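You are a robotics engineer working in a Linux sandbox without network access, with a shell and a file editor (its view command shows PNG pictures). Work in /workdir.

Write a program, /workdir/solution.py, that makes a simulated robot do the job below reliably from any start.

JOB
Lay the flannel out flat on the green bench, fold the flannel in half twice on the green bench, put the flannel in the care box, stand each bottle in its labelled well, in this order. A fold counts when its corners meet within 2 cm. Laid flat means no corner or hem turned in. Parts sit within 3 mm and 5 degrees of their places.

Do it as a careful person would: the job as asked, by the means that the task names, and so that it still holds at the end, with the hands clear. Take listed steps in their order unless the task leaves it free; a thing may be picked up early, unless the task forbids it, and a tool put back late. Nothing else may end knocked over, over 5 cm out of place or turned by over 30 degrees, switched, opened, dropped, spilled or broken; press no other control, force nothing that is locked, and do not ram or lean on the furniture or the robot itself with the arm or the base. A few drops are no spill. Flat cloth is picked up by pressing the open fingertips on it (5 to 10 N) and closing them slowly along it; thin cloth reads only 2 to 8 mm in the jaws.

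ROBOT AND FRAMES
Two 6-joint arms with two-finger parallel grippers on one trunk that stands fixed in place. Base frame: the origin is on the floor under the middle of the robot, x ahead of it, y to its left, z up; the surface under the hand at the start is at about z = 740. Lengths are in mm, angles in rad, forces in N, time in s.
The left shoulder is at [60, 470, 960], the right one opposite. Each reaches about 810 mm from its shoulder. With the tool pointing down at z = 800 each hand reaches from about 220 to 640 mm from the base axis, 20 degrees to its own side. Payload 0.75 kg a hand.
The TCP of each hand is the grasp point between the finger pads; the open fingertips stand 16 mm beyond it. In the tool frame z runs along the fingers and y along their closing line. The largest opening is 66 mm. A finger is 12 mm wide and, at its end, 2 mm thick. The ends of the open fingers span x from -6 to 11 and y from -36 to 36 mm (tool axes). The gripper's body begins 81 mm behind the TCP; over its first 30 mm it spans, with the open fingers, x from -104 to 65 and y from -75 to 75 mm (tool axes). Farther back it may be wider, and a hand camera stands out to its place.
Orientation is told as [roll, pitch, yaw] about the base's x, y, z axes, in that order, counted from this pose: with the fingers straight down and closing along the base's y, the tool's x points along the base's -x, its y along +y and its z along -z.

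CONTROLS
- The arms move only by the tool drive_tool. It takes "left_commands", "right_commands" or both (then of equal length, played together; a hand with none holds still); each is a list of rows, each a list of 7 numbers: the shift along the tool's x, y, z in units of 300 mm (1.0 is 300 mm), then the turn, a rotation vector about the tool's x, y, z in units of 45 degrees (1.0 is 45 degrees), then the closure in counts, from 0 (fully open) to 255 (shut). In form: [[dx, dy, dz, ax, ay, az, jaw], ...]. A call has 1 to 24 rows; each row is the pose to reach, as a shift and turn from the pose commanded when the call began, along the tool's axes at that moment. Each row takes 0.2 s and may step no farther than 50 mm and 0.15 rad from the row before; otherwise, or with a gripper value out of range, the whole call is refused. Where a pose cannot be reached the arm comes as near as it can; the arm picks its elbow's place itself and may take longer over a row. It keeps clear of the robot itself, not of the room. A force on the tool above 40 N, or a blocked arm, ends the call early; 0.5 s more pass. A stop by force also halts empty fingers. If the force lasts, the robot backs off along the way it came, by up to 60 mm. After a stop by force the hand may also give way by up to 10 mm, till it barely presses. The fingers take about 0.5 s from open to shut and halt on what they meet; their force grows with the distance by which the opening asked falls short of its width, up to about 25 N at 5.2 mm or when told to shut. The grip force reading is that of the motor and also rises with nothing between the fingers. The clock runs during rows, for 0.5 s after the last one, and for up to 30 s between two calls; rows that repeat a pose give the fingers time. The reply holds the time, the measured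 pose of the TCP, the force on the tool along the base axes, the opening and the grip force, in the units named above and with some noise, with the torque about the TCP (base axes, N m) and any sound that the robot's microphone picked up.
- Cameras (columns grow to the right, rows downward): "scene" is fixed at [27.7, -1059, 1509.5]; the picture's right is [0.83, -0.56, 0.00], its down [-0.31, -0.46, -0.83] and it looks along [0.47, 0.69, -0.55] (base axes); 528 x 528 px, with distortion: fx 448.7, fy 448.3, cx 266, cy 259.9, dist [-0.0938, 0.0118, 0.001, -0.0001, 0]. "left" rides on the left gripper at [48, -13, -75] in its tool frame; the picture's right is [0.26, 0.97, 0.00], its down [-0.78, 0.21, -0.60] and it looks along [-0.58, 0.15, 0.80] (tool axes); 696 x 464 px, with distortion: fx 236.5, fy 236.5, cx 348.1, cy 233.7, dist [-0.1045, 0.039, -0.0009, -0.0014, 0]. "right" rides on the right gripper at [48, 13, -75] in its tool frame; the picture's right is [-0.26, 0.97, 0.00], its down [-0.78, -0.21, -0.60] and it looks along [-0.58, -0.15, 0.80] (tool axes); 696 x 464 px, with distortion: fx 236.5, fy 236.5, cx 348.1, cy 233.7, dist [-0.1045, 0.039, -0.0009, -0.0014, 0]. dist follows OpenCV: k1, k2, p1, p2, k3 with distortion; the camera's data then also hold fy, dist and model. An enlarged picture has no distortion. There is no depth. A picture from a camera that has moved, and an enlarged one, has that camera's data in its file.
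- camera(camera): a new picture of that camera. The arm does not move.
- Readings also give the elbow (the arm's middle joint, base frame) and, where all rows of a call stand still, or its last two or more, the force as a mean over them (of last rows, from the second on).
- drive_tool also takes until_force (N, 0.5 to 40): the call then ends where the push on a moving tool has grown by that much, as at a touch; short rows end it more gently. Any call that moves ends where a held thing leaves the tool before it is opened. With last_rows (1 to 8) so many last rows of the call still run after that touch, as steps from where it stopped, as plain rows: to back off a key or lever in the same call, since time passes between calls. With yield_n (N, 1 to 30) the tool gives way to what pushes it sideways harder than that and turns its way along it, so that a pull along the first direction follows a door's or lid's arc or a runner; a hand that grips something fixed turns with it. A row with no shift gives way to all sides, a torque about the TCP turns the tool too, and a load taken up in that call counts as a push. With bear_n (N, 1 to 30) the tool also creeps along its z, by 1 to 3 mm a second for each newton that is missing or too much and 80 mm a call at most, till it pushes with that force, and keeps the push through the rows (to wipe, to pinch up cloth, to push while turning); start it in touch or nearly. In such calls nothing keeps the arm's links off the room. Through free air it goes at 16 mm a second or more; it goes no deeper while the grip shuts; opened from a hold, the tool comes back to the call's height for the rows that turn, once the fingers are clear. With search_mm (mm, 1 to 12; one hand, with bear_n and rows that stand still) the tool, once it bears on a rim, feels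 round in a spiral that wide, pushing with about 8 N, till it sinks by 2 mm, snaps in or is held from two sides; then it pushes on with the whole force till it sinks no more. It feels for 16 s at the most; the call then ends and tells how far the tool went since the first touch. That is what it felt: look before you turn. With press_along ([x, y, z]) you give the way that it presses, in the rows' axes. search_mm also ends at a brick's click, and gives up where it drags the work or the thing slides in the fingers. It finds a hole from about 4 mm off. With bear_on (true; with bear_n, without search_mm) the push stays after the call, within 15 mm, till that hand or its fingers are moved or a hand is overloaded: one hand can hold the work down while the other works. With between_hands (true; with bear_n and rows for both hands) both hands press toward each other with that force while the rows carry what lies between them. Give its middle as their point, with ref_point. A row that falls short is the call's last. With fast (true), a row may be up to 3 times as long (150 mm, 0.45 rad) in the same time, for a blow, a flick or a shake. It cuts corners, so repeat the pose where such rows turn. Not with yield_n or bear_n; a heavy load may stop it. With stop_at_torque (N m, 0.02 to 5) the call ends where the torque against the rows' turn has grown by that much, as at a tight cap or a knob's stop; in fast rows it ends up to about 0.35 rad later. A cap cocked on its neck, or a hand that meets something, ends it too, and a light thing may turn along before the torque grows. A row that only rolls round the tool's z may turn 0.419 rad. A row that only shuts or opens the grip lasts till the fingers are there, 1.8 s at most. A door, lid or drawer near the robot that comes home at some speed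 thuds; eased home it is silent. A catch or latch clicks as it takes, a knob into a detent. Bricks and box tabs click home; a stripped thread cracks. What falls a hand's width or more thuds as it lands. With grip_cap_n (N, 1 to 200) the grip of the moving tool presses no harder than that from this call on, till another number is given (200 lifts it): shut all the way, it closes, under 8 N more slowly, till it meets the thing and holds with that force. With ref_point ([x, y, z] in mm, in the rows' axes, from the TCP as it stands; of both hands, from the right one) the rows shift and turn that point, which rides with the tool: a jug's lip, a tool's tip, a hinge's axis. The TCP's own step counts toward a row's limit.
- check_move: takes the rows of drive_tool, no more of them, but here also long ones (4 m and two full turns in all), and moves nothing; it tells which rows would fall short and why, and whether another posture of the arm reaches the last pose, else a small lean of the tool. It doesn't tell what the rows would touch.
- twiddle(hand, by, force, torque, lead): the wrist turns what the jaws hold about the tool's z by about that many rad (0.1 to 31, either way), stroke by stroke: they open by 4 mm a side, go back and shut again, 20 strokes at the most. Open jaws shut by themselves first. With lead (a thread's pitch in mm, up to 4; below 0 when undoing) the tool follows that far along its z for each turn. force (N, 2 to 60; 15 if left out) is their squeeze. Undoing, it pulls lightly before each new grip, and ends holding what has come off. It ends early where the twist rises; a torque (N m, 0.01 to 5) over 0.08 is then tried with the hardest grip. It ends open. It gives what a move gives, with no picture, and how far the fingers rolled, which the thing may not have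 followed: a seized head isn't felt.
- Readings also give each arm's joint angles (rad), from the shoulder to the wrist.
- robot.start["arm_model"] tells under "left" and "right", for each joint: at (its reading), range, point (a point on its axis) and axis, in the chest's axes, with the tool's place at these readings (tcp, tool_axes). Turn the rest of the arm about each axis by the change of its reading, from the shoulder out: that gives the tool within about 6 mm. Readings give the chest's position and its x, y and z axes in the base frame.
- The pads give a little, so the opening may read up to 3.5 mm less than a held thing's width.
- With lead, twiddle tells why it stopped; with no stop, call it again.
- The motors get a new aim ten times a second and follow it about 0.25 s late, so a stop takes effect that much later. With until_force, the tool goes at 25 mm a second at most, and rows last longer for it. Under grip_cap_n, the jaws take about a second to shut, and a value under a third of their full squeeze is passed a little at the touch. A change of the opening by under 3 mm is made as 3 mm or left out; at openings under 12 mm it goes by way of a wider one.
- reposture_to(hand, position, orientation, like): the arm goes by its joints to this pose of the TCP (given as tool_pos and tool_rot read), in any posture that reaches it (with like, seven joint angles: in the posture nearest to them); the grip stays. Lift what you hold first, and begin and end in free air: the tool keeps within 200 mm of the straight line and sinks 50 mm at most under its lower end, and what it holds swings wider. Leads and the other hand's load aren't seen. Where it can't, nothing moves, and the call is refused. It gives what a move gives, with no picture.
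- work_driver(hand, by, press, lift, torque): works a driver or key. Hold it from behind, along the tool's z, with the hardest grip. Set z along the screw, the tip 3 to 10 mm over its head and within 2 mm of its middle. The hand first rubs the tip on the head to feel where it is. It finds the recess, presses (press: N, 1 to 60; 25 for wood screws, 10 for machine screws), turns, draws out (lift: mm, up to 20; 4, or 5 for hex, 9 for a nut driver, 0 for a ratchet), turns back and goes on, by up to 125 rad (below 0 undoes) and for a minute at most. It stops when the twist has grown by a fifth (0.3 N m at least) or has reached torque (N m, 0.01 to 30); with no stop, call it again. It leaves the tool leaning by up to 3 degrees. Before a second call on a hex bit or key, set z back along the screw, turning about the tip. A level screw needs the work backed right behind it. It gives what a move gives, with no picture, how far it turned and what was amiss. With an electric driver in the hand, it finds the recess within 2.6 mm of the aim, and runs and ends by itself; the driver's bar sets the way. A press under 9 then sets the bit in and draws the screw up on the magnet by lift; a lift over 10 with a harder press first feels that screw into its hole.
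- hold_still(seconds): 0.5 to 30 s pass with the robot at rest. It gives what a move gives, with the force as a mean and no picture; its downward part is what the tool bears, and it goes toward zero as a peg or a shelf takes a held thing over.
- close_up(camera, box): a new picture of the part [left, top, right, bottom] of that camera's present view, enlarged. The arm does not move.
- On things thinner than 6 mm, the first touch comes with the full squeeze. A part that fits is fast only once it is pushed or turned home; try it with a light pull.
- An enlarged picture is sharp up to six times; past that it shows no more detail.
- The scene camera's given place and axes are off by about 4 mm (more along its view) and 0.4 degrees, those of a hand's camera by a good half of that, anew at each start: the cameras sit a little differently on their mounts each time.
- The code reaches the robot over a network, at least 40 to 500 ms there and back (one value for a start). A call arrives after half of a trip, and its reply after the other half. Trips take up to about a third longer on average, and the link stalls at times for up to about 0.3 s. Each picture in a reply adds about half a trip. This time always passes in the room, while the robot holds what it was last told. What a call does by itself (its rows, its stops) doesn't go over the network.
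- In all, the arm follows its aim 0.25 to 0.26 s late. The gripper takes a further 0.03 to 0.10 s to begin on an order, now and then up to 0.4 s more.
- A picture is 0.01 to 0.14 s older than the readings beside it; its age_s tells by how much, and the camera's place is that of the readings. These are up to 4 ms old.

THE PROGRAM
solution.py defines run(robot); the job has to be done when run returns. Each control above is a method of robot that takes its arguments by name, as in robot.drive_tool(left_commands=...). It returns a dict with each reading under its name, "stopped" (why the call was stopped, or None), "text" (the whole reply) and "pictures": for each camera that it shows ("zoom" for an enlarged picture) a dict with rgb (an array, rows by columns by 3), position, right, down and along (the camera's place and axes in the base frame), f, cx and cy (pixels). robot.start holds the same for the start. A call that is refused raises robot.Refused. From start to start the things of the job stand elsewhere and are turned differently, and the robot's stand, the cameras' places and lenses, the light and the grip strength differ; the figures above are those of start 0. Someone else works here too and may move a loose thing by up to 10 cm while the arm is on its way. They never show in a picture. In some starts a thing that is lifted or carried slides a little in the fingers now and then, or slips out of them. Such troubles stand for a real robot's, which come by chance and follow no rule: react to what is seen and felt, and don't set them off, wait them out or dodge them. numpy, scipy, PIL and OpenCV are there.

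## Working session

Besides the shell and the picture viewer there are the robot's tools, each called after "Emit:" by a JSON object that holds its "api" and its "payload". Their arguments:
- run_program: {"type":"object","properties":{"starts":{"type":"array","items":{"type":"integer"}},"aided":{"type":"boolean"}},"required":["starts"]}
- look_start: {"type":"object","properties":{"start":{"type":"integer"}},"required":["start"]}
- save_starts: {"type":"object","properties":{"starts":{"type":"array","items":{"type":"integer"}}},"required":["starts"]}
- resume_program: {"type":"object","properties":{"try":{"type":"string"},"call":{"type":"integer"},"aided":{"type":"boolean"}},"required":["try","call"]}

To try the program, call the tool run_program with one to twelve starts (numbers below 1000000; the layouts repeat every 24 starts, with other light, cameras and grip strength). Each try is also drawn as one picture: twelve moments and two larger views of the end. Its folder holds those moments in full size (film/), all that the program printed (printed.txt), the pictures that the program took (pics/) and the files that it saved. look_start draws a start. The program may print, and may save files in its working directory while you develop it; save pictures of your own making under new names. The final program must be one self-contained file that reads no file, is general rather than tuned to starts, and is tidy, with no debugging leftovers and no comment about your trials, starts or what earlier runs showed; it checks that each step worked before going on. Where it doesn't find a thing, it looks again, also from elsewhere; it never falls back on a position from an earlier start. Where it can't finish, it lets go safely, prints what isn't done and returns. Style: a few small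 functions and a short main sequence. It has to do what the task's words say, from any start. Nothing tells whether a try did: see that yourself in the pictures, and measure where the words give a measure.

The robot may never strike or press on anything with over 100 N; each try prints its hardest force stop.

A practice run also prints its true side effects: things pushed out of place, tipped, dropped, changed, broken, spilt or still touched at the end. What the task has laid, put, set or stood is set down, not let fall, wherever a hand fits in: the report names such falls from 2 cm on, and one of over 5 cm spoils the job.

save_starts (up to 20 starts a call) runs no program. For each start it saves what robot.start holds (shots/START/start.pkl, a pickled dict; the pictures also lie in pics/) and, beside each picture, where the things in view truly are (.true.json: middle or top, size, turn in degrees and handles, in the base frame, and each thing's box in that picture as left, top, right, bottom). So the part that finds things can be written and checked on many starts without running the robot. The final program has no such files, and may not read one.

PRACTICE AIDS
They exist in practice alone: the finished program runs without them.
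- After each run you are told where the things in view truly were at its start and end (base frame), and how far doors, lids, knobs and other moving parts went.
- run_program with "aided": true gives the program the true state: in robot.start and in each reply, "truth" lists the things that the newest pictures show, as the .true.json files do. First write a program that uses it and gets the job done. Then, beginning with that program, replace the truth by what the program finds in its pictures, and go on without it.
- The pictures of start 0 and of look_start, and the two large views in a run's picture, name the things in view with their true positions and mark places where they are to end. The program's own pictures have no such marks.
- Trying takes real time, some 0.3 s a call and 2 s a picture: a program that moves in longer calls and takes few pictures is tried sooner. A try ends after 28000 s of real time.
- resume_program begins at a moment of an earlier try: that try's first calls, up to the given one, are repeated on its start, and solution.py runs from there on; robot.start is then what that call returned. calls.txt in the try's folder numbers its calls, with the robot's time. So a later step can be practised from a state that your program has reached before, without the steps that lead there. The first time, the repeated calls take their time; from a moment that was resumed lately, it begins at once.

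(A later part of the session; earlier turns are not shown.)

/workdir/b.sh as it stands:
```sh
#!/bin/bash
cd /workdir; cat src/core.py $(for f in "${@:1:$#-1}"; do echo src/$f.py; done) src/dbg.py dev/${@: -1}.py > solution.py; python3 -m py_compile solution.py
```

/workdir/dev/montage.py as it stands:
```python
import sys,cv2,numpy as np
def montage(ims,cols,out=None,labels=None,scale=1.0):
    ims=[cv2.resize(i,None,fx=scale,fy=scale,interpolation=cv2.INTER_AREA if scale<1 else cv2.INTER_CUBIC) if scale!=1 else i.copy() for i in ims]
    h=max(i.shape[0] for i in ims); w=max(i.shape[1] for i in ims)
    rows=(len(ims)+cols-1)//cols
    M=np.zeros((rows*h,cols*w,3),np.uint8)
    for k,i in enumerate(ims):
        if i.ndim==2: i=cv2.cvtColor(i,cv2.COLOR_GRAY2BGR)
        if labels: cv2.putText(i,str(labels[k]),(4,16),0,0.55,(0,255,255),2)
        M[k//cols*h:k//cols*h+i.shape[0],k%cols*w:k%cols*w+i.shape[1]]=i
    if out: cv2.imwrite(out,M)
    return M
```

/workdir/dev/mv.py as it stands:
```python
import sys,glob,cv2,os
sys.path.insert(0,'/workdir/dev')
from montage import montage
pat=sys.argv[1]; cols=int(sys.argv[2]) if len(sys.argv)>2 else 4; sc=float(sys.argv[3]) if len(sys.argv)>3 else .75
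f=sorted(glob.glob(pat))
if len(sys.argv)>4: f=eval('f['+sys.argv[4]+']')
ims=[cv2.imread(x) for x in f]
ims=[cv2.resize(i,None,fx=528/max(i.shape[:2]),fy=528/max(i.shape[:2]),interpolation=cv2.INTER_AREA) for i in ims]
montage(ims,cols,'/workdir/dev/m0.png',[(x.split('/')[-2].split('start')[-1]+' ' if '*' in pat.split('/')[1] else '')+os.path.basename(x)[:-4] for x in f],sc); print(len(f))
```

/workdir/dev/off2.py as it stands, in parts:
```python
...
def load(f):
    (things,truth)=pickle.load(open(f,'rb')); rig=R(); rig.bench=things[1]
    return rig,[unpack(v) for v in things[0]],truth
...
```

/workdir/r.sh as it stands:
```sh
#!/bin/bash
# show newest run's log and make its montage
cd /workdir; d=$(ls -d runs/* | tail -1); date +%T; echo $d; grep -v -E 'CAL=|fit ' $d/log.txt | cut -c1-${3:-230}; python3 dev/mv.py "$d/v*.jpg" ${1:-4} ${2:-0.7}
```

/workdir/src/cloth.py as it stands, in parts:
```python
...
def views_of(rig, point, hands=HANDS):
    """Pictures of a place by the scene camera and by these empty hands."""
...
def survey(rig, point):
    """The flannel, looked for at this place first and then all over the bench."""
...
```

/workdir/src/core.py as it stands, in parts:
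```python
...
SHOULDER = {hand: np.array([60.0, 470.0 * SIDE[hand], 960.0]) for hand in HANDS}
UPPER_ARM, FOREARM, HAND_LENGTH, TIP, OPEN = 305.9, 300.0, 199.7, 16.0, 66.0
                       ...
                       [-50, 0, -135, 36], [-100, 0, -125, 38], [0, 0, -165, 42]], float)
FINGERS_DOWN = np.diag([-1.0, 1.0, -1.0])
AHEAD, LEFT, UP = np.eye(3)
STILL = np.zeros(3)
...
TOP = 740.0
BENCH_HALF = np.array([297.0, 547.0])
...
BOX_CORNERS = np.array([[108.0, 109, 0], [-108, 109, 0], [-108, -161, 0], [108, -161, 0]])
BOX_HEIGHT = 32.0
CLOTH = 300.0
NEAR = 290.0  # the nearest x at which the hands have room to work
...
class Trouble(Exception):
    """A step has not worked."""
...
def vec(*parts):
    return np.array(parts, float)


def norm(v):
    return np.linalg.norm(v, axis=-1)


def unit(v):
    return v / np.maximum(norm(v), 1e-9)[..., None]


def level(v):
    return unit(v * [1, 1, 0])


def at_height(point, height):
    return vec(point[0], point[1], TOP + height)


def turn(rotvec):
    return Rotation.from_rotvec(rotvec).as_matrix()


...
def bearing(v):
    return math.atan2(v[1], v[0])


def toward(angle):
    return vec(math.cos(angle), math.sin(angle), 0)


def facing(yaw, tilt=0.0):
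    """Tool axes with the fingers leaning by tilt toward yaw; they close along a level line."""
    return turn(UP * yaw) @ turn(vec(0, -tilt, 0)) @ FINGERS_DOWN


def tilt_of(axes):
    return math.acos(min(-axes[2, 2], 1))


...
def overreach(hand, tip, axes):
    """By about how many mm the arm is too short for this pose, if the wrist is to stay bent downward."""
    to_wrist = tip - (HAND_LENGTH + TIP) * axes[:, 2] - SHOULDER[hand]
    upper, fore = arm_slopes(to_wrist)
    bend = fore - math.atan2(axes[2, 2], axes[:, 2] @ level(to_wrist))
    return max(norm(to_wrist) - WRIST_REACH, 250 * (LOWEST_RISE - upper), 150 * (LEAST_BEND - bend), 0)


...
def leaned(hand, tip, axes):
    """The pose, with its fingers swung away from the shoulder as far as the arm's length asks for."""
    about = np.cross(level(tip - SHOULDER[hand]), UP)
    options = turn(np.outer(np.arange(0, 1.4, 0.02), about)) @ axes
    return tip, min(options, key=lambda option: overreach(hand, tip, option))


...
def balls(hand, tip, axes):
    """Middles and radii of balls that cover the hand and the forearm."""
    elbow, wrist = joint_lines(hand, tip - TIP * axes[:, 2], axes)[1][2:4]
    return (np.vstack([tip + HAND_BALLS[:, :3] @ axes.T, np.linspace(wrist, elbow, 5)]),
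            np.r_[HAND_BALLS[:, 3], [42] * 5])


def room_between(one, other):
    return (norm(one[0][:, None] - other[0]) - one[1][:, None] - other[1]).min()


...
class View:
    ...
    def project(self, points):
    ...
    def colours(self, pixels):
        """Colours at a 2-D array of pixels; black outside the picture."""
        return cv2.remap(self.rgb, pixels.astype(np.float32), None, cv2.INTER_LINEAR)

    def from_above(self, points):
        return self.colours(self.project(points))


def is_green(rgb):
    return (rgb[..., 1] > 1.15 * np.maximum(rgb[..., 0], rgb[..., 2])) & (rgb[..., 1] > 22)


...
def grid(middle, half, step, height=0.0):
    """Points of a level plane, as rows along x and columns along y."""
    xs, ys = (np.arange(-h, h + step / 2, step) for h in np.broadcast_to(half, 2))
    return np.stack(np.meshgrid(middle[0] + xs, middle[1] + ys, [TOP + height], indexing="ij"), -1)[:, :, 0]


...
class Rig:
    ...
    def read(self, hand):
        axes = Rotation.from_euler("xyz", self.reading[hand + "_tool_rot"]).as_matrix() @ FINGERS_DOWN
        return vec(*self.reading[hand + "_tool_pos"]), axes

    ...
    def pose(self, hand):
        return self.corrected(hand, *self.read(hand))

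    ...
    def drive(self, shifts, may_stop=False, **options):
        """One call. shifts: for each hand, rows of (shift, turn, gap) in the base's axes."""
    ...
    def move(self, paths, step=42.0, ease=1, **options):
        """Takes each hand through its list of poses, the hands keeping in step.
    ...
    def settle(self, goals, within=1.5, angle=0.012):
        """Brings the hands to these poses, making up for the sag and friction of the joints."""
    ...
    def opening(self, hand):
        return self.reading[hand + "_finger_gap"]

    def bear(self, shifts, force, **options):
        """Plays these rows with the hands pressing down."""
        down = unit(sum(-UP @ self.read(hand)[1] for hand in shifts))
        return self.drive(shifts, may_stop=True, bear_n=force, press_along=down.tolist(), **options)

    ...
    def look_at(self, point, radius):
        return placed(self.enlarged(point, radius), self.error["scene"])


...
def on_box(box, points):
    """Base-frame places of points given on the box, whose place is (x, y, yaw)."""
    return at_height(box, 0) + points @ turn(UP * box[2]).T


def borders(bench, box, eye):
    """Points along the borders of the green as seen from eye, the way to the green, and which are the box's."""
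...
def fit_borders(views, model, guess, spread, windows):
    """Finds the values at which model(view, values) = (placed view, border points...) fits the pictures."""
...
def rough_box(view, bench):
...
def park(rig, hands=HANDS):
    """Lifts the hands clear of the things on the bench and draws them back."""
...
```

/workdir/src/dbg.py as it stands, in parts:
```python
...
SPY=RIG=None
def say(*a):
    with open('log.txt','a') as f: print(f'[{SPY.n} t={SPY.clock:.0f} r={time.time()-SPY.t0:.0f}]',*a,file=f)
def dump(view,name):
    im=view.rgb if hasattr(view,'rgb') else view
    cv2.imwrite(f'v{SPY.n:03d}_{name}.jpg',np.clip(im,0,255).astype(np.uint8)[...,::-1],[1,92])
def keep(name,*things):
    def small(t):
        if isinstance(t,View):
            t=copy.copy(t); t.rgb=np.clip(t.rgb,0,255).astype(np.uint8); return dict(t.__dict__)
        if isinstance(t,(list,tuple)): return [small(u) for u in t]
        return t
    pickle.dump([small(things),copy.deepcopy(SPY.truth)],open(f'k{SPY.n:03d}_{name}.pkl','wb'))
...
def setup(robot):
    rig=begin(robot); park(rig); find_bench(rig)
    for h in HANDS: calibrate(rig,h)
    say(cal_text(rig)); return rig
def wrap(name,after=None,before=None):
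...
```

```bash
cd /workdir && ./r.sh 3 0.8 1200
```

```text
17:20:29
runs/058_start2
[55 t=77 r=64] polish bottle {'name': 'polish bottle', 'centre': [616.0, -368.0, 791.0], 'size': [36.0, 36.0, 102.0], 'yaw': 53.0, 'tilt': 0, 'foot_top_z': [740.0, 842.0]}
[55 t=77 r=64] oil bottle {'name': 'oil bottle', 'centre': [696.0, -484.0, 785.0], 'size': [28.0, 28.0, 90.0], 'yaw': -8.0, 'tilt': 0, 'foot_top_z': [740.0, 830.0]}
[57 t=79 r=67] polish 0.020000000000001104
[62 t=86 r=74] oil 0.3599999999999998
[71 t=96 r=85] {'care box': {'name': 'care box', 'top': [368.0, -394.0, 744.0], 'size': [270.0, 216.0, 32.0], 'yaw': -90.0, 'centre': [368.0, -420.0, 756.0], 'tilt': 0, 'foot_top_z': [740.0, 772.0]}, 'polish bottle': {'name': 'polish bottle', 'centre': [616.0, -368.0, 791.0], 'size': [36.0, 36.0, 102.0], 'yaw': 53.0, 'tilt': 0, 'foot_top_z': [740.0, 842.0]}, 'oil bottle': {'name': 'oil bottle', 'centre': [696.0, -484.0, 785.0], 'size': [28.0, 28.0, 90.0], 'yaw': -8.0, 'tilt': 0, 'foot_top_z': [740.0, 830.0]}}
9
```

View /workdir/dev/m0.png

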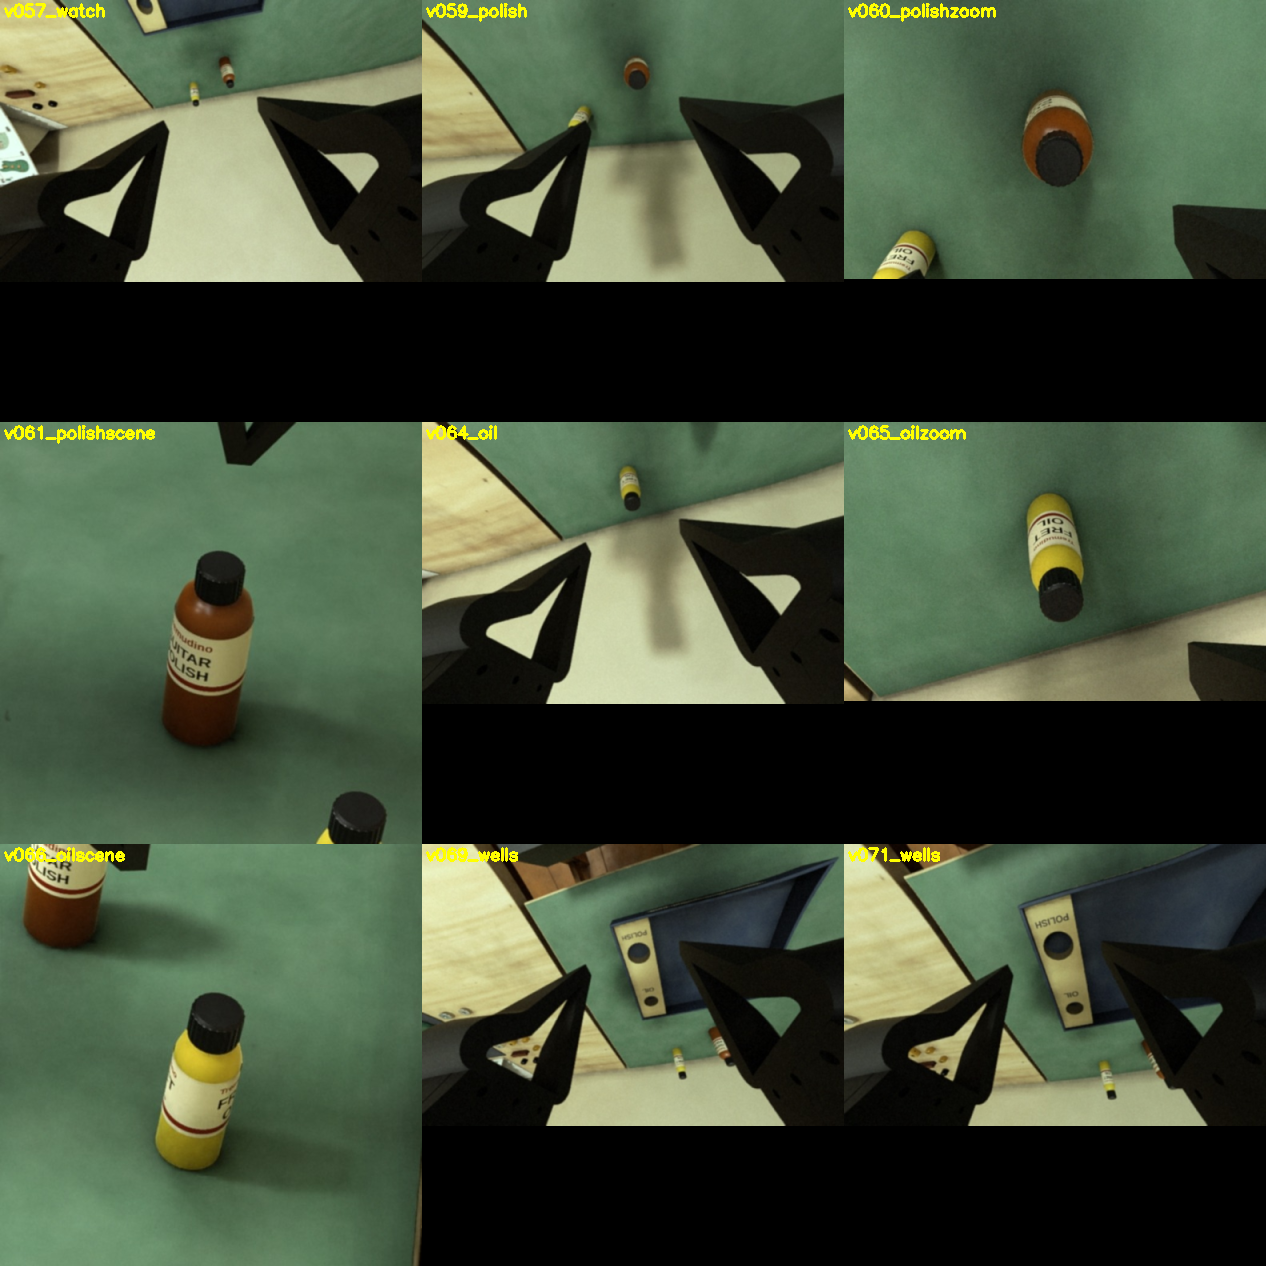

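```bash
cd /workdir && python3 - <<'E'
import json,glob,math
for s in range(24):
    T={}
    for f in glob.glob(f'shots/{s}/pics/*.true.json')+glob.glob(f'shots/{s}/*.true.json'):
        j=json.load(open(f)); j=j if isinstance(j,list) else j.get('things',j)
        for t in j: T.setdefault(t['name'],{}).update(t)
    b=T.get('care box',{}).get('top'); out=[]
    for n in ('polish bottle','oil bottle'):
        c=T.get(n,{}).get('centre')
        out.append(f"{n[0]}({c[0]:.0f},{c[1]:.0f}) R{math.hypot(c[0]-60,c[1]+470):.0f} L{math.hypot(c[0]-60,c[1]-470):.0f}" if c else '?')
    print(s,b and b[:2],*out)
E
cat dev/off2.py | head -30
```

```text
0 [368.0, -444.0] p(713,-410) R656 L1096 o(665,-357) R615 L1025
1 [368.0, -344.0] p(543,-327) R504 L932 o(656,-238) R640 L925
2 [368.0, -394.0] p(616,-368) R565 L1006 o(696,-484) R636 L1147
3 [368.0, -444.0] p(718,-466) R658 L1144 o(625,-499) R566 L1122
4 [368.0, -344.0] p(630,-526) R573 L1148 o(573,-292) R543 L919
5 [418.0, -294.0] p(599,-290) R568 L932 o(685,-476) R625 L1134
6 [418.0, -394.0] p(671,-431) R612 L1089 o(664,-347) R616 L1016
7 [418.0, -244.0] p(605,-277) R578 L925 o(603,-184) R614 L850
8 [368.0, -344.0] p(633,-211) R629 L890 o(541,-353) R495 L953
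9 [468.0, -244.0] p(709,-231) R692 L955 o(734,-336) R687 L1051
10 [468.0, -344.0] p(757,-342) R709 L1070 o(651,-315) R611 L983
11 [418.0, -294.0] p(657,-338) R611 L1005 o(662,-428) R603 L1081
12 [368.0, -344.0] p(622,-233) R610 L900 o(704,-268) R675 L979
13 [368.0, -344.0] p(613,-206) R613 L873 o(668,-443) R609 L1097
14 [418.0, -244.0] p(581,-433) R522 L1043 o(648,-292) R614 L962
15 [368.0, -244.0] p(571,-374) R520 L987 o(582,-58) R665 L742
16 [368.0, -244.0] p(532,-155) R567 L783 o(616,-323) R575 L968
17 [368.0, -344.0] p(663,-259) R639 L946 o(545,-346) R501 L949
18 [468.0, -244.0] p(680,-195) R678 L909 o(502,-76) R592 L702
19 [418.0, -294.0] p(687,-327) R643 L1014 o(577,-341) R533 L962
20 [368.0, -344.0] p(747,-301) R707 L1033 o(559,-325) R520 L939
21 [418.0, -294.0] p(650,-289) R617 L961 o(662,-366) R611 L1030
22 [368.0, -244.0] p(594,-344) R549 L974 o(500,-66) R597 L693
23 [368.0, -344.0] p(528,-308) R495 L908 o(637,-235) R623 L911
import glob,pickle,sys
exec(open('/workdir/src/core.py').read())
np.set_printoptions(precision=2,suppress=True,linewidth=200)
def unpack(d):
    v=View.__new__(View); v.__dict__.update(d); v.rgb=v.rgb.astype(np.float32); return v
class R: pass
def load(f):
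    (things,truth)=pickle.load(open(f,'rb')); rig=R(); rig.bench=things[1]
    return rig,[unpack(v) for v in things[0]],truth
sys.path.insert(0,'/workdir/dev')
from montage import montage
def keep(*a): pass
```

```bash
cd /workdir && cat > dev/o20.py <<'E'
exec(open('/workdir/dev/off2.py').read())
for f in sorted(glob.glob('runs/057_start*/k0[56]*survey.pkl')):
    rig,views,truth=load(f)
    for n,r,H in (('polish bottle',18,102),('oil bottle',14,90)):
        if n not in truth: continue
        p=at_height(truth[n]['centre'],0)
        v=views[1]; w=level(v.position-p)
        pts=np.array([p+r*w+z*UP for z in (8,16,26,40,50,H-30)]+[p+H*UP])
        u=v.project(pts)
        if (u>0).all() and (u<[696,464]).all(): print(f.split('/')[1][9:],n[0],v.colours(u[None])[0].astype(int).tolist())
E
python3 dev/o20.py; python3 - <<'E'
import pickle
s=pickle.load(open('/workdir/shots/0/start.pkl','rb')); print([(j['range']) for j in s['arm_model']['right']['joints']] if 'joints' in s['arm_model']['right'] else s['arm_model']['right'])
E
```

```text
10 p [[167, 167, 50], [163, 163, 62], [34, 22, 6], [78, 64, 45], [131, 137, 104], [160, 158, 122], [46, 46, 36]]
10 o [[110, 106, 31], [125, 119, 31], [142, 135, 76], [139, 147, 116], [123, 127, 98], [171, 177, 127], [39, 39, 31]]
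13 p [[60, 32, 6], [74, 41, 10], [83, 46, 12], [153, 133, 101], [184, 191, 155], [116, 86, 47], [38, 37, 27]]
21 p [[67, 35, 6], [75, 38, 8], [84, 44, 9], [167, 152, 118], [197, 206, 163], [118, 86, 48], [42, 38, 28]]
21 o [[121, 112, 26], [136, 127, 31], [119, 90, 61], [181, 186, 148], [178, 173, 135], [175, 167, 74], [38, 36, 28]]
4 o [[119, 112, 30], [139, 130, 36], [158, 146, 89], [155, 162, 126], [158, 162, 126], [194, 200, 134], [38, 38, 30]]
6 o [[93, 97, 40], [124, 118, 28], [143, 134, 46], [190, 201, 158], [190, 202, 158], [189, 198, 154], [47, 49, 44]]
8 p [[59, 64, 43], [64, 33, 7], [74, 38, 8], [90, 56, 22], [180, 172, 137], [178, 177, 135], [28, 27, 24]]
9 p [[55, 32, 9], [65, 35, 8], [73, 41, 10], [125, 109, 80], [128, 135, 103], [142, 136, 102], [43, 43, 32]]
{'at': [0.18309, -0.07889, 0.0, 1.61967, -0.00052, 1.61426, 0.18134], 'range': [[-3.05433, 3.05433], [-1.81514, 1.22173], [0.0, 0.0], [0.03491, 3.10669], [-3.05433, 3.05433], [-1.8326, 2.19911], [-3.05433, 3.05433]], 'point': [[60.0, -470.0, -48.0], [60.0, -470.0, 0.0], [60.0, -470.0, 0.0], [95.1, -463.5, 303.8], [291.7, -427.1, 309.7], [390.0, -408.9, 312.7], [388.6, -409.2, 208.0]], 'axis': [[0.0, 0.0, 1.0], [-0.182, 0.9833, 0.0], [0.0, 0.0, 0.0], [-0.182, 0.9833, 0.0], [0.9829, 0.1819, 0.0299], [-0.182, 0.9833, -0.0005], [-0.0132, -0.003, -0.9999]], 'slides': [False, False, False, False, False, False, False], 'tcp': [387.4, -409.5, 113.0], 'tool_axes': [[-0.9999, -0.0008, 0.0124], [-0.0008, 1.0, -0.003], [-0.0124, -0.003, -0.9999]]}
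```

```bash
cd /workdir && cat > src/bottles.py <<'E'


# ---------------------------------------------------------------- seeing the bottles and the box

def greenness(rgb):
    return np.clip((rgb[..., 1] - np.maximum(rgb[..., 0], rgb[..., 2])) / (rgb[..., 1] + 15) / 0.15, 0, 1)


def likeness(view, name, feet, way=UP):
    """How much the picture looks like this bottle (0 to 1) with its foot at each of a grid of places."""
    radius, height, redness = BOTTLES[name]
    sight = view.position - feet
    near = radius * unit(sight - (sight @ way)[..., None] * way)
    body, label, cap = (view.from_above(feet + offset) for offset in
                        (near + 12 * way, near + 48 * way, 0.6 * near + (height - 5) * way))
    tests = ((np.abs(np.log((body[..., 0] + 1) / (body[..., 1] + 1) / redness)) < 0.23) & (body[..., 1] > 2.1 * body[..., 2]),
             (label.min(-1) > 0.62 * label.max(-1)) & (label[..., 0] > np.maximum(0.88 * label[..., 1], 70)),
             (cap.max(-1) > 1) & (cap.max(-1) < 75) & ~is_green(cap))
    return np.prod([cv2.blur(test.astype(np.float32), (4, 4)) for test in tests], 0)


def fit_bottle(view, name, guess, top):
    """The place near a guess at which the bottle's outline, up to this height, stands out best from the green."""
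    radius, height, _ = BOTTLES[name]
    yaw = bearing(view.position - guess)
    rim = [(toward(yaw + a), radius - 1, 0.5) for a in np.linspace(-1.2, 1.2, 13)]
    rim += [(toward(yaw + side * 1.45), radius, z) for side in (-1, 1) for z in np.linspace(4, min(top, height - 30), 9)]
    rim += [(-toward(yaw + a), 11, height) for a in np.linspace(-1, 1, 7) if top >= height]
    outer, inner = (np.array([(r + step) * way + z * UP for way, r, z in rim]) for step in (1.5, -1.5))
    for half, step in ((16, 2), (3, 0.5)):
        places = grid(guess, half, step).reshape(-1, 1, 3)
        contrast = (greenness(view.from_above(places + outer)) - greenness(view.from_above(places + inner))).mean(1)
        guess = places[contrast > contrast.max() - 0.02, 0].mean(0)
    return guess, contrast.max()


def find_bottles(rig, names):
    """Where these bottles stand on the bench; one that is seen nowhere is left out."""
    places = grid(rig.bench, BENCH_HALF - 10, 3)
    scores = dict.fromkeys(names, 0.0)
    for look, (x, y) in enumerate(((100, -300), (100, -30), (-100, -400), (100, 250), (-150, 0), (200, -450))):
        point = at_height(rig.bench + [x, y], 0)
        for view in views_of(rig, point, ["right" if point[1] < 100 else "left"]):
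            scores = {name: scores[name] + likeness(view, name, places) for name in names}
        if look and all(score.max() > 0.9 for score in scores.values()):
            break
    return {name: places[np.unravel_index(score.argmax(), score.shape)]
            for name, score in scores.items() if score.max() > 0.5}


def find_box(rig):
    """Looks where the box stands now."""
    views = views_of(rig, on_box(rig.box, STILL), ["right"])
    for guess in (rig.box, rough_box(views[0], rig.bench)):
        box, rest = fit_borders(views, lambda view, box: (view, [part[-64:] for part in borders(rig.bench, box, view.position)]),
                                guess, vec(40, 40, 0.2), (20, 12, 6, 4, 3))
        if rest < 1.2:
            rig.box = box
            return
    raise Trouble("the care box is not to be seen")


def find_well(view, box, name):
    """The middle of the mouth of the well that fits this bottle, and how clearly it shows (0 to 1)."""
    radius = BOTTLES[name][0] + 0.8
    points = on_box(box, grid(vec(0, WELLS), (108, 36), 0.5, STRIP - TOP))
    red = view.from_above(points)[..., 0]
    light = np.clip(red / np.percentile(red, 75) - 0.5, 0, 0.5) * 2
    off = norm(grid(STILL, 24, 0.5)[..., :2]) - radius
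    ring = np.sign(off) * (np.abs(off) < 2.5)
    fit = cv2.filter2D(light, -1, ring / np.where(ring > 0, (ring > 0).sum(), (ring < 0).sum()))[40:-40, 40:-40]
    return points[40:-40, 40:-40][fit > fit.max() - 0.01].mean(0), fit.max()


# ---------------------------------------------------------------- handling the bottles

def around(point, others, tilts):
    """The best axes for the right hand to hold a bottle at this point, clear of other bottles, and how poor they are."""
    options = []
    for spin in (0, 0.3, -0.3, 0.6, -0.6, 0.9, -0.9):
        for tilt in tilts:
            axes = facing(bearing(point - SHOULDER["right"]) + spin, tilt)
            tip = point + TIP * axes[:, 2]
            hand = np.vstack([tip + FINGER_BALLS[:, :3] @ axes.T, balls("right", tip, axes)[0][2:]])
            cover = hand, np.r_[FINGER_BALLS[:, 3], balls("right", tip, axes)[1][2:]]
            room = min([room_between(cover, (other + np.outer([20, 50, 84], UP), 18)) for other in others], default=99)
            options.append((100 * tilt + 15 * abs(spin) + 4 * max(10 - room, 0) + 20 * overreach("right", tip, axes), axes))
    return min(options, key=lambda option: option[0])


def pick(rig, name, foot, others):
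    """Grips a bottle below its shoulder and returns where its foot is from the fingertips, in the tool's axes."""
    height = BOTTLES[name][1]
    axes = around(at_height(foot, height - 38), others, np.arange(0, 1.2, 0.04))[1]
    rig.gap["right"] = OPEN
    for back in (110, 70):
        rig.move({"right": [(at_height(foot, height - 38) - back * level(axes[:, 2]) * math.sin(tilt_of(axes)) / 2
                             + back * UP, axes)]})
        foot, contrast = fit_bottle(rig.look("right"), name, foot, height)
        if contrast < 0.4:
            raise Trouble(f"the {name} bottle is no longer where it was")
    tip = at_height(foot, height - 38) + TIP * axes[:, 2]
    rig.settle({"right": (tip + 62 * UP - 10 * axes[:, 2], axes)}, 2.5)
    rig.move({"right": [(tip - 10 * axes[:, 2], axes)]}, 25)
    rig.settle({"right": (tip, axes)})
    rig.drive({"right": [(STILL, STILL, gap) for gap in (54, 46, 40, 34, 28, 20, 0, 0)]}, may_stop=True)
    if abs(rig.opening("right") - 2 * BOTTLES[name][0] + 1.5) > 4:
        raise Trouble(f"the fingers have missed the {name} bottle")
    seen, contrast = fit_bottle(rig.look("right"), name, foot, 30)
    tip, axes = rig.pose("right")
    return ((seen if contrast > 0.5 and norm(seen - foot) < 5 else foot) - tip) @ axes * [1, 0, 1], axes


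def bearing_bottle(held, foot, axes):
    """The pose that has the held bottle's foot at this place."""
    return foot - axes @ held, axes


def upright(axes, point, others):
    """The hand's axes for standing the bottle at this point, as it was gripped with the given axes."""
    best = around(point + 60 * UP, others, [tilt_of(axes)])[1]
    return turn(UP * (bearing(np.cross(best[:, 1], UP)) - bearing(np.cross(axes[:, 1], UP)))) @ axes


def bring(rig, name, held, foot, axes, others):
    """Carries the held bottle to this place, over whatever is in the way."""
    tip, now = rig.pose("right")
    start = tip + now @ held
    track = np.linspace(start, foot, 12)
    height = 120 if any(norm((track - other)[:, :2]).min() < 65 for other in others) else 52
    rig.move({"right": [bearing_bottle(held, at_height(start, height), now),
                        bearing_bottle(held, at_height(foot, height), axes)]}, 35, ease=3)
    rig.settle({"right": bearing_bottle(held, foot, axes)}, 2.5)
    if rig.opening("right") < 2 * BOTTLES[name][0] - 6:
        raise Trouble(f"the {name} bottle has slipped")


def lower(rig, held, **options):
    """Lets the held bottle down till it bears on something and returns the height of its foot."""
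    rig.bear({"right": [(STILL, STILL, 0.0)] * 12}, 4, **options)
    tip, axes = rig.pose("right")
    return (tip + axes @ held)[2] - TOP


def leave(rig):
    """Opens the right hand and lifts it off a standing bottle."""
    rig.drive({"right": [(STILL, STILL, gap) for gap in (40, 50, OPEN)]}, may_stop=True)
    tip, axes = rig.pose("right")
    rig.move({"right": [(tip + 70 * UP - 10 * axes[:, 2], axes), leaned("right", tip + 120 * UP - 30 * axes[:, 2], axes)]}, 30)


def free_spot(rig, others):
    """A place beyond the box, away from the flannel's lane, that the right hand reaches well."""
    spots = grid(vec(rig.box[0] + 235, -480), (60, 130), 10).reshape(-1, 3)
    cost = norm(spots - at_height(SHOULDER["right"], 0)) + 0.3 * np.abs(spots[:, 1] + 450)
    cost += 1000 * (np.abs(spots[:, :2] - rig.bench) > BENCH_HALF - 35).any(1)
    return spots[(cost + sum(20 * np.maximum(85 - norm(spots - other), 0) for other in others)).argmin()]


def set_aside(rig, name, foot, others):
    held, axes = pick(rig, name, foot, others)
    spot = free_spot(rig, others)
    bring(rig, name, held, spot + 10 * UP, upright(axes, spot, others), others)
    lower(rig, held)
    leave(rig)


def stand_in_well(rig, name, foot, others):
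    """Picks up a bottle, looks at its well from close by and lets it down into it."""
    well, clearness = find_well(views_of(rig, on_box(rig.box, vec(-60, WELLS, 0)), ["right"])[0], rig.box, name)
    held, axes = pick(rig, name, foot, others)
    axes = upright(axes, well, others)
    beside = 48 * level(axes[:, 1]) - 110 * math.sin(tilt_of(axes)) * level(axes[:, 2])
    bring(rig, name, held, at_height(well + beside, 52), axes, others)
    well, clearness = find_well(rig.look("right"), rig.box, name)
    for search in (4, 8):
        rig.move({"right": [bearing_bottle(held, at_height(well, 50), axes)]})
        rig.settle({"right": bearing_bottle(held, well + 7 * UP, axes)}, 0.8, 0.01)
        if lower(rig, held) < 12 or lower(rig, held, search_mm=search) < 12:
            return leave(rig)
    raise Trouble(f"the {name} bottle does not go into its well")
E
python3 - <<'E'
s=open('/workdir/src/core.py').read()
s=s.replace('''FINGERS_DOWN =''','''FINGER_BALLS = np.array([[0, 38, -12, 12], [0, -38, -12, 12], [0, 45, -50, 18], [0, -45, -50, 18]], float)
FINGERS_DOWN =''',1)
s=s.replace('''BOX_HEIGHT = 32.0
''','''BOX_HEIGHT, STRIP, WELLS = 32.0, 26.0, -130.5  # the heights of its walls and of the strip with the wells, and the strip's y
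BOTTLES = {"oil": (14.0, 90.0, 1.05), "polish": (18.0, 102.0, 1.8)}  # radius, height, red over green
''',1)
open('/workdir/src/core.py','w').write(s)
d=open('/workdir/src/dbg.py').read()
d+='''def tb(name): return np.array(SPY.truth.get(name+' bottle',{}).get('centre',[0,0,0]))
def _fb(r,view,name,guess,top):
    say('fit',name,'err',(r[0]-tb(name))[:2],'contrast %.2f'%r[1],'top',top)
    if top<50 or r[1]<.55:
        u=view.project(r[0]+30*UP).astype(int); x,y=np.clip(u[0]-150,0,396),np.clip(u[1]-150,0,164); dump(view.rgb[y:y+300,x:x+300],'held')
wrap('fit_bottle',_fb)
wrap('find_bottles',lambda r,rig,n: say('bottles',{k:(v[:2].round().tolist(),int(norm((v-tb(k))[:2]))) for k,v in r.items()}))
wrap('find_box',lambda r,rig: say('box',np.round(rig.box[:2],1),round(rig.box[2],3),SPY.truth.get('care box',{}).get('top')))
def _fw(r,view,box,name):
    say('well',name,((r[0]-at_height(box,0))@turn(UP*box[2])),'clear %.2f'%r[1]); keep('well',view,box,name)
    im=view.from_above(grid(r[0],60,.4,STRIP))[::-1,::-1].copy(); cv2.circle(im,(150,150),int((BOTTLES[name][0]+.8)/.4),(255,0,0),1); dump(im,'well')
wrap('find_well',_fw)
wrap('pick',lambda r,rig,n,*a: say('picked',n,'held',r[0],'tilt %.2f'%tilt_of(r[1]),'gap',rig.opening('right')))
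wrap('lower',lambda r,rig,h,**k: say('lowered to %.1f'%r,k,rig.reading['right_ft_force']))
'''
open('/workdir/src/dbg.py','w').write(d)
E
cat > dev/b1.py <<'E'
def run(robot):
    rig=setup(robot); done={}
    for _ in range(6):
        try:
            at=find_bottles(rig,[n for n in BOTTLES if n not in done])
            if not at: break
            name=min(at,key=lambda n:norm(at[n]-SHOULDER['right'])); foot=at.pop(name); others=[*at.values(),*done.values()]
            if norm((foot-SHOULDER['right'])[:2])>622: set_aside(rig,name,foot,others); continue
            find_box(rig); stand_in_well(rig,name,foot,others); done[name]=at_height(rig.tip('right'),0); say('DONE',name,SPY.truth[name+' bottle'])
            if len(done)==2: break
        except Trouble: leave(rig)
    park(rig); dump(rig.look_at(on_box(rig.box,vec(0,-130,40)),130),'end')
E
./b.sh cloth bottles b1
```

```text
(no output)
```

Emit:
{"api": "run_program", "payload": {"starts": [3,10,15,23], "aided": true}}

```text
start 3: the program ran to its end; ended at 211 s after 156 calls; force stops 0; side effects: none; picture: runs/059_start3/film.png
truly, at the start (base frame, mm): flannel middle [356.0, 153.0, 766.0], its own corners [[402.0, 135.0, 741.0], [339.0, 62.0, 741.0], [317.0, 112.0, 747.0], [369.0, 300.0, 752.0]], 24% lying open; green bench top [498.0, -180.0, 740.0], turned -90.0 degrees; care box top [368.0, -444.0, 744.0], turned -90.0 degrees; polish bottle middle [718.0, -466.0, 791.0], turned -119.0 degrees; oil bottle middle [625.0, -499.0, 785.0], turned -33.0 degrees; care box middle [368.0, -470.0, 756.0], turned -90.0 degrees
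truly, at the end (base frame, mm): flannel middle [356.0, 153.0, 766.0], its own corners [[402.0, 135.0, 741.0], [339.0, 62.0, 741.0], [317.0, 112.0, 747.0], [369.0, 300.0, 752.0]], 24% lying open; green bench top [498.0, -180.0, 740.0], turned -90.0 degrees; care box top [369.0, -443.0, 744.0], turned -90.0 degrees; polish bottle middle [318.0, -574.0, 795.0], turned -143.0 degrees; oil bottle middle [428.0, -575.0, 789.0], turned -49.0 degrees; blue lead middle [299.0, 550.0, 743.0]; blue plug middle [416.0, 490.0, 747.0], turned -90.0 degrees; blue plug middle [416.0, 610.0, 747.0], turned -90.0 degrees; care box middle [369.0, -469.0, 756.0], turned -90.0 degrees; white plug middle [410.0, 659.0, 746.0], turned -90.0 degrees

start 10: the program ran to its end; ended at 264 s after 186 calls; force stops 0; side effects: none; picture: runs/059_start10/film.png
truly, at the start (base frame, mm): flannel middle [456.0, 218.0, 766.0], its own corners [[498.0, 197.0, 741.0], [421.0, 123.0, 741.0], [430.0, 179.0, 741.0], [494.0, 366.0, 756.0]], 24% lying open; green bench top [598.0, -80.0, 740.0], turned -90.0 degrees; care box top [468.0, -344.0, 744.0], turned -90.0 degrees; polish bottle middle [757.0, -342.0, 791.0], turned -23.0 degrees; oil bottle middle [651.0, -315.0, 785.0], turned 169.0 degrees; saddle middle [508.0, -880.0, 747.0], turned -95.0 degrees; height wheel middle [463.0, -945.0, 744.0], turned -90.0 degrees; saddle middle [558.0, -880.0, 747.0], turned -91.0 degrees
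truly, at the end (base frame, mm): flannel middle [456.0, 218.0, 766.0], its own corners [[498.0, 197.0, 741.0], [421.0, 123.0, 741.0], [430.0, 179.0, 741.0], [494.0, 366.0, 756.0]], 24% lying open; green bench top [598.0, -80.0, 740.0], turned -90.0 degrees; care box top [466.0, -352.0, 744.0], turned -93.0 degrees; polish bottle middle [407.0, -480.0, 795.0], turned -85.0 degrees; oil bottle middle [517.0, -486.0, 789.0], turned 151.0 degrees; blue lead middle [399.0, 650.0, 743.0]; care box middle [464.0, -378.0, 756.0], turned -93.0 degrees; blue plug middle [516.0, 590.0, 747.0], turned -90.0 degrees

start 15: the program ran to its end; ended at 410 s after 243 calls; force stops 0; side effects: none; picture: runs/059_start15/film.png
truly, at the start (base frame, mm): flannel middle [359.0, 308.0, 767.0], its own corners [[405.0, 288.0, 741.0], [361.0, 200.0, 741.0], [317.0, 288.0, 741.0], [342.0, 450.0, 767.0]], 20% lying open; green bench top [498.0, 20.0, 740.0], turned -90.0 degrees; care box top [368.0, -244.0, 744.0], turned -90.0 degrees; polish bottle middle [571.0, -374.0, 791.0], turned 156.0 degrees; oil bottle middle [582.0, -58.0, 785.0], turned 55.0 degrees; saddle middle [408.0, -780.0, 747.0], turned -95.0 degrees; saddle middle [458.0, -780.0, 747.0], turned -91.0 degrees; height wheel middle [363.0, -845.0, 744.0], turned -90.0 degrees; saddle middle [508.0, -780.0, 747.0], turned -87.0 degrees; tailpiece middle [473.0, -835.0, 747.0], turned -92.0 degrees; saddle middle [558.0, -780.0, 747.0], turned -83.0 degrees; bridge bar middle [473.0, -895.0, 745.0], turned -88.0 degrees; wooden thumb rest middle [578.0, -865.0, 748.0], turned -90.0 degrees
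truly, at the end (base frame, mm): flannel middle [359.0, 308.0, 767.0], its own corners [[405.0, 288.0, 741.0], [361.0, 200.0, 741.0], [317.0, 288.0, 741.0], [342.0, 450.0, 767.0]], 20% lying open; green bench top [498.0, 20.0, 740.0], turned -90.0 degrees; care box top [381.0, -240.0, 744.0], turned -88.0 degrees; polish bottle middle [332.0, -373.0, 795.0], turned 170.0 degrees; oil bottle middle [424.0, -375.0, 798.0], turned 58.0 degrees; care box middle [382.0, -266.0, 756.0], turned -88.0 degrees; blue plug middle [416.0, 690.0, 747.0], turned -90.0 degrees; blue lead middle [299.0, 750.0, 743.0]

start 23: the program ran to its end; ended at 298 s after 162 calls; force stops 0; side effects: none; picture: runs/059_start23/film.png
truly, at the start (base frame, mm): flannel middle [481.0, 212.0, 763.0], its own corners [[515.0, 192.0, 741.0], [446.0, 121.0, 745.0], [416.0, 186.0, 741.0], [515.0, 359.0, 742.0]], 26% lying open; green bench top [498.0, -80.0, 740.0], turned -90.0 degrees; care box top [368.0, -344.0, 744.0], turned -90.0 degrees; polish bottle middle [528.0, -308.0, 791.0], turned 105.0 degrees; oil bottle middle [637.0, -235.0, 785.0], turned 59.0 degrees; saddle middle [408.0, -880.0, 747.0], turned -95.0 degrees; saddle middle [458.0, -880.0, 747.0], turned -91.0 degrees; height wheel middle [363.0, -945.0, 744.0], turned -90.0 degrees; saddle middle [508.0, -880.0, 747.0], turned -87.0 degrees; tailpiece middle [473.0, -935.0, 747.0], turned -92.0 degrees; saddle middle [558.0, -880.0, 747.0], turned -83.0 degrees
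truly, at the end (base frame, mm): flannel middle [481.0, 212.0, 763.0], its own corners [[515.0, 192.0, 741.0], [446.0, 121.0, 745.0], [416.0, 186.0, 741.0], [515.0, 359.0, 742.0]], 26% lying open; green bench top [498.0, -80.0, 740.0], turned -90.0 degrees; care box top [381.0, -359.0, 744.0], turned -91.0 degrees; polish bottle middle [327.0, -489.0, 795.0], turned 81.0 degrees; oil bottle middle [437.0, -492.0, 789.0], turned 34.0 degrees; blue plug middle [416.0, 590.0, 747.0], turned -90.0 degrees; blue lead middle [299.0, 650.0, 743.0]; blue plug middle [416.0, 710.0, 747.0], turned -90.0 degrees; white plug middle [409.0, 759.0, 746.0], turned -90.0 degrees
```

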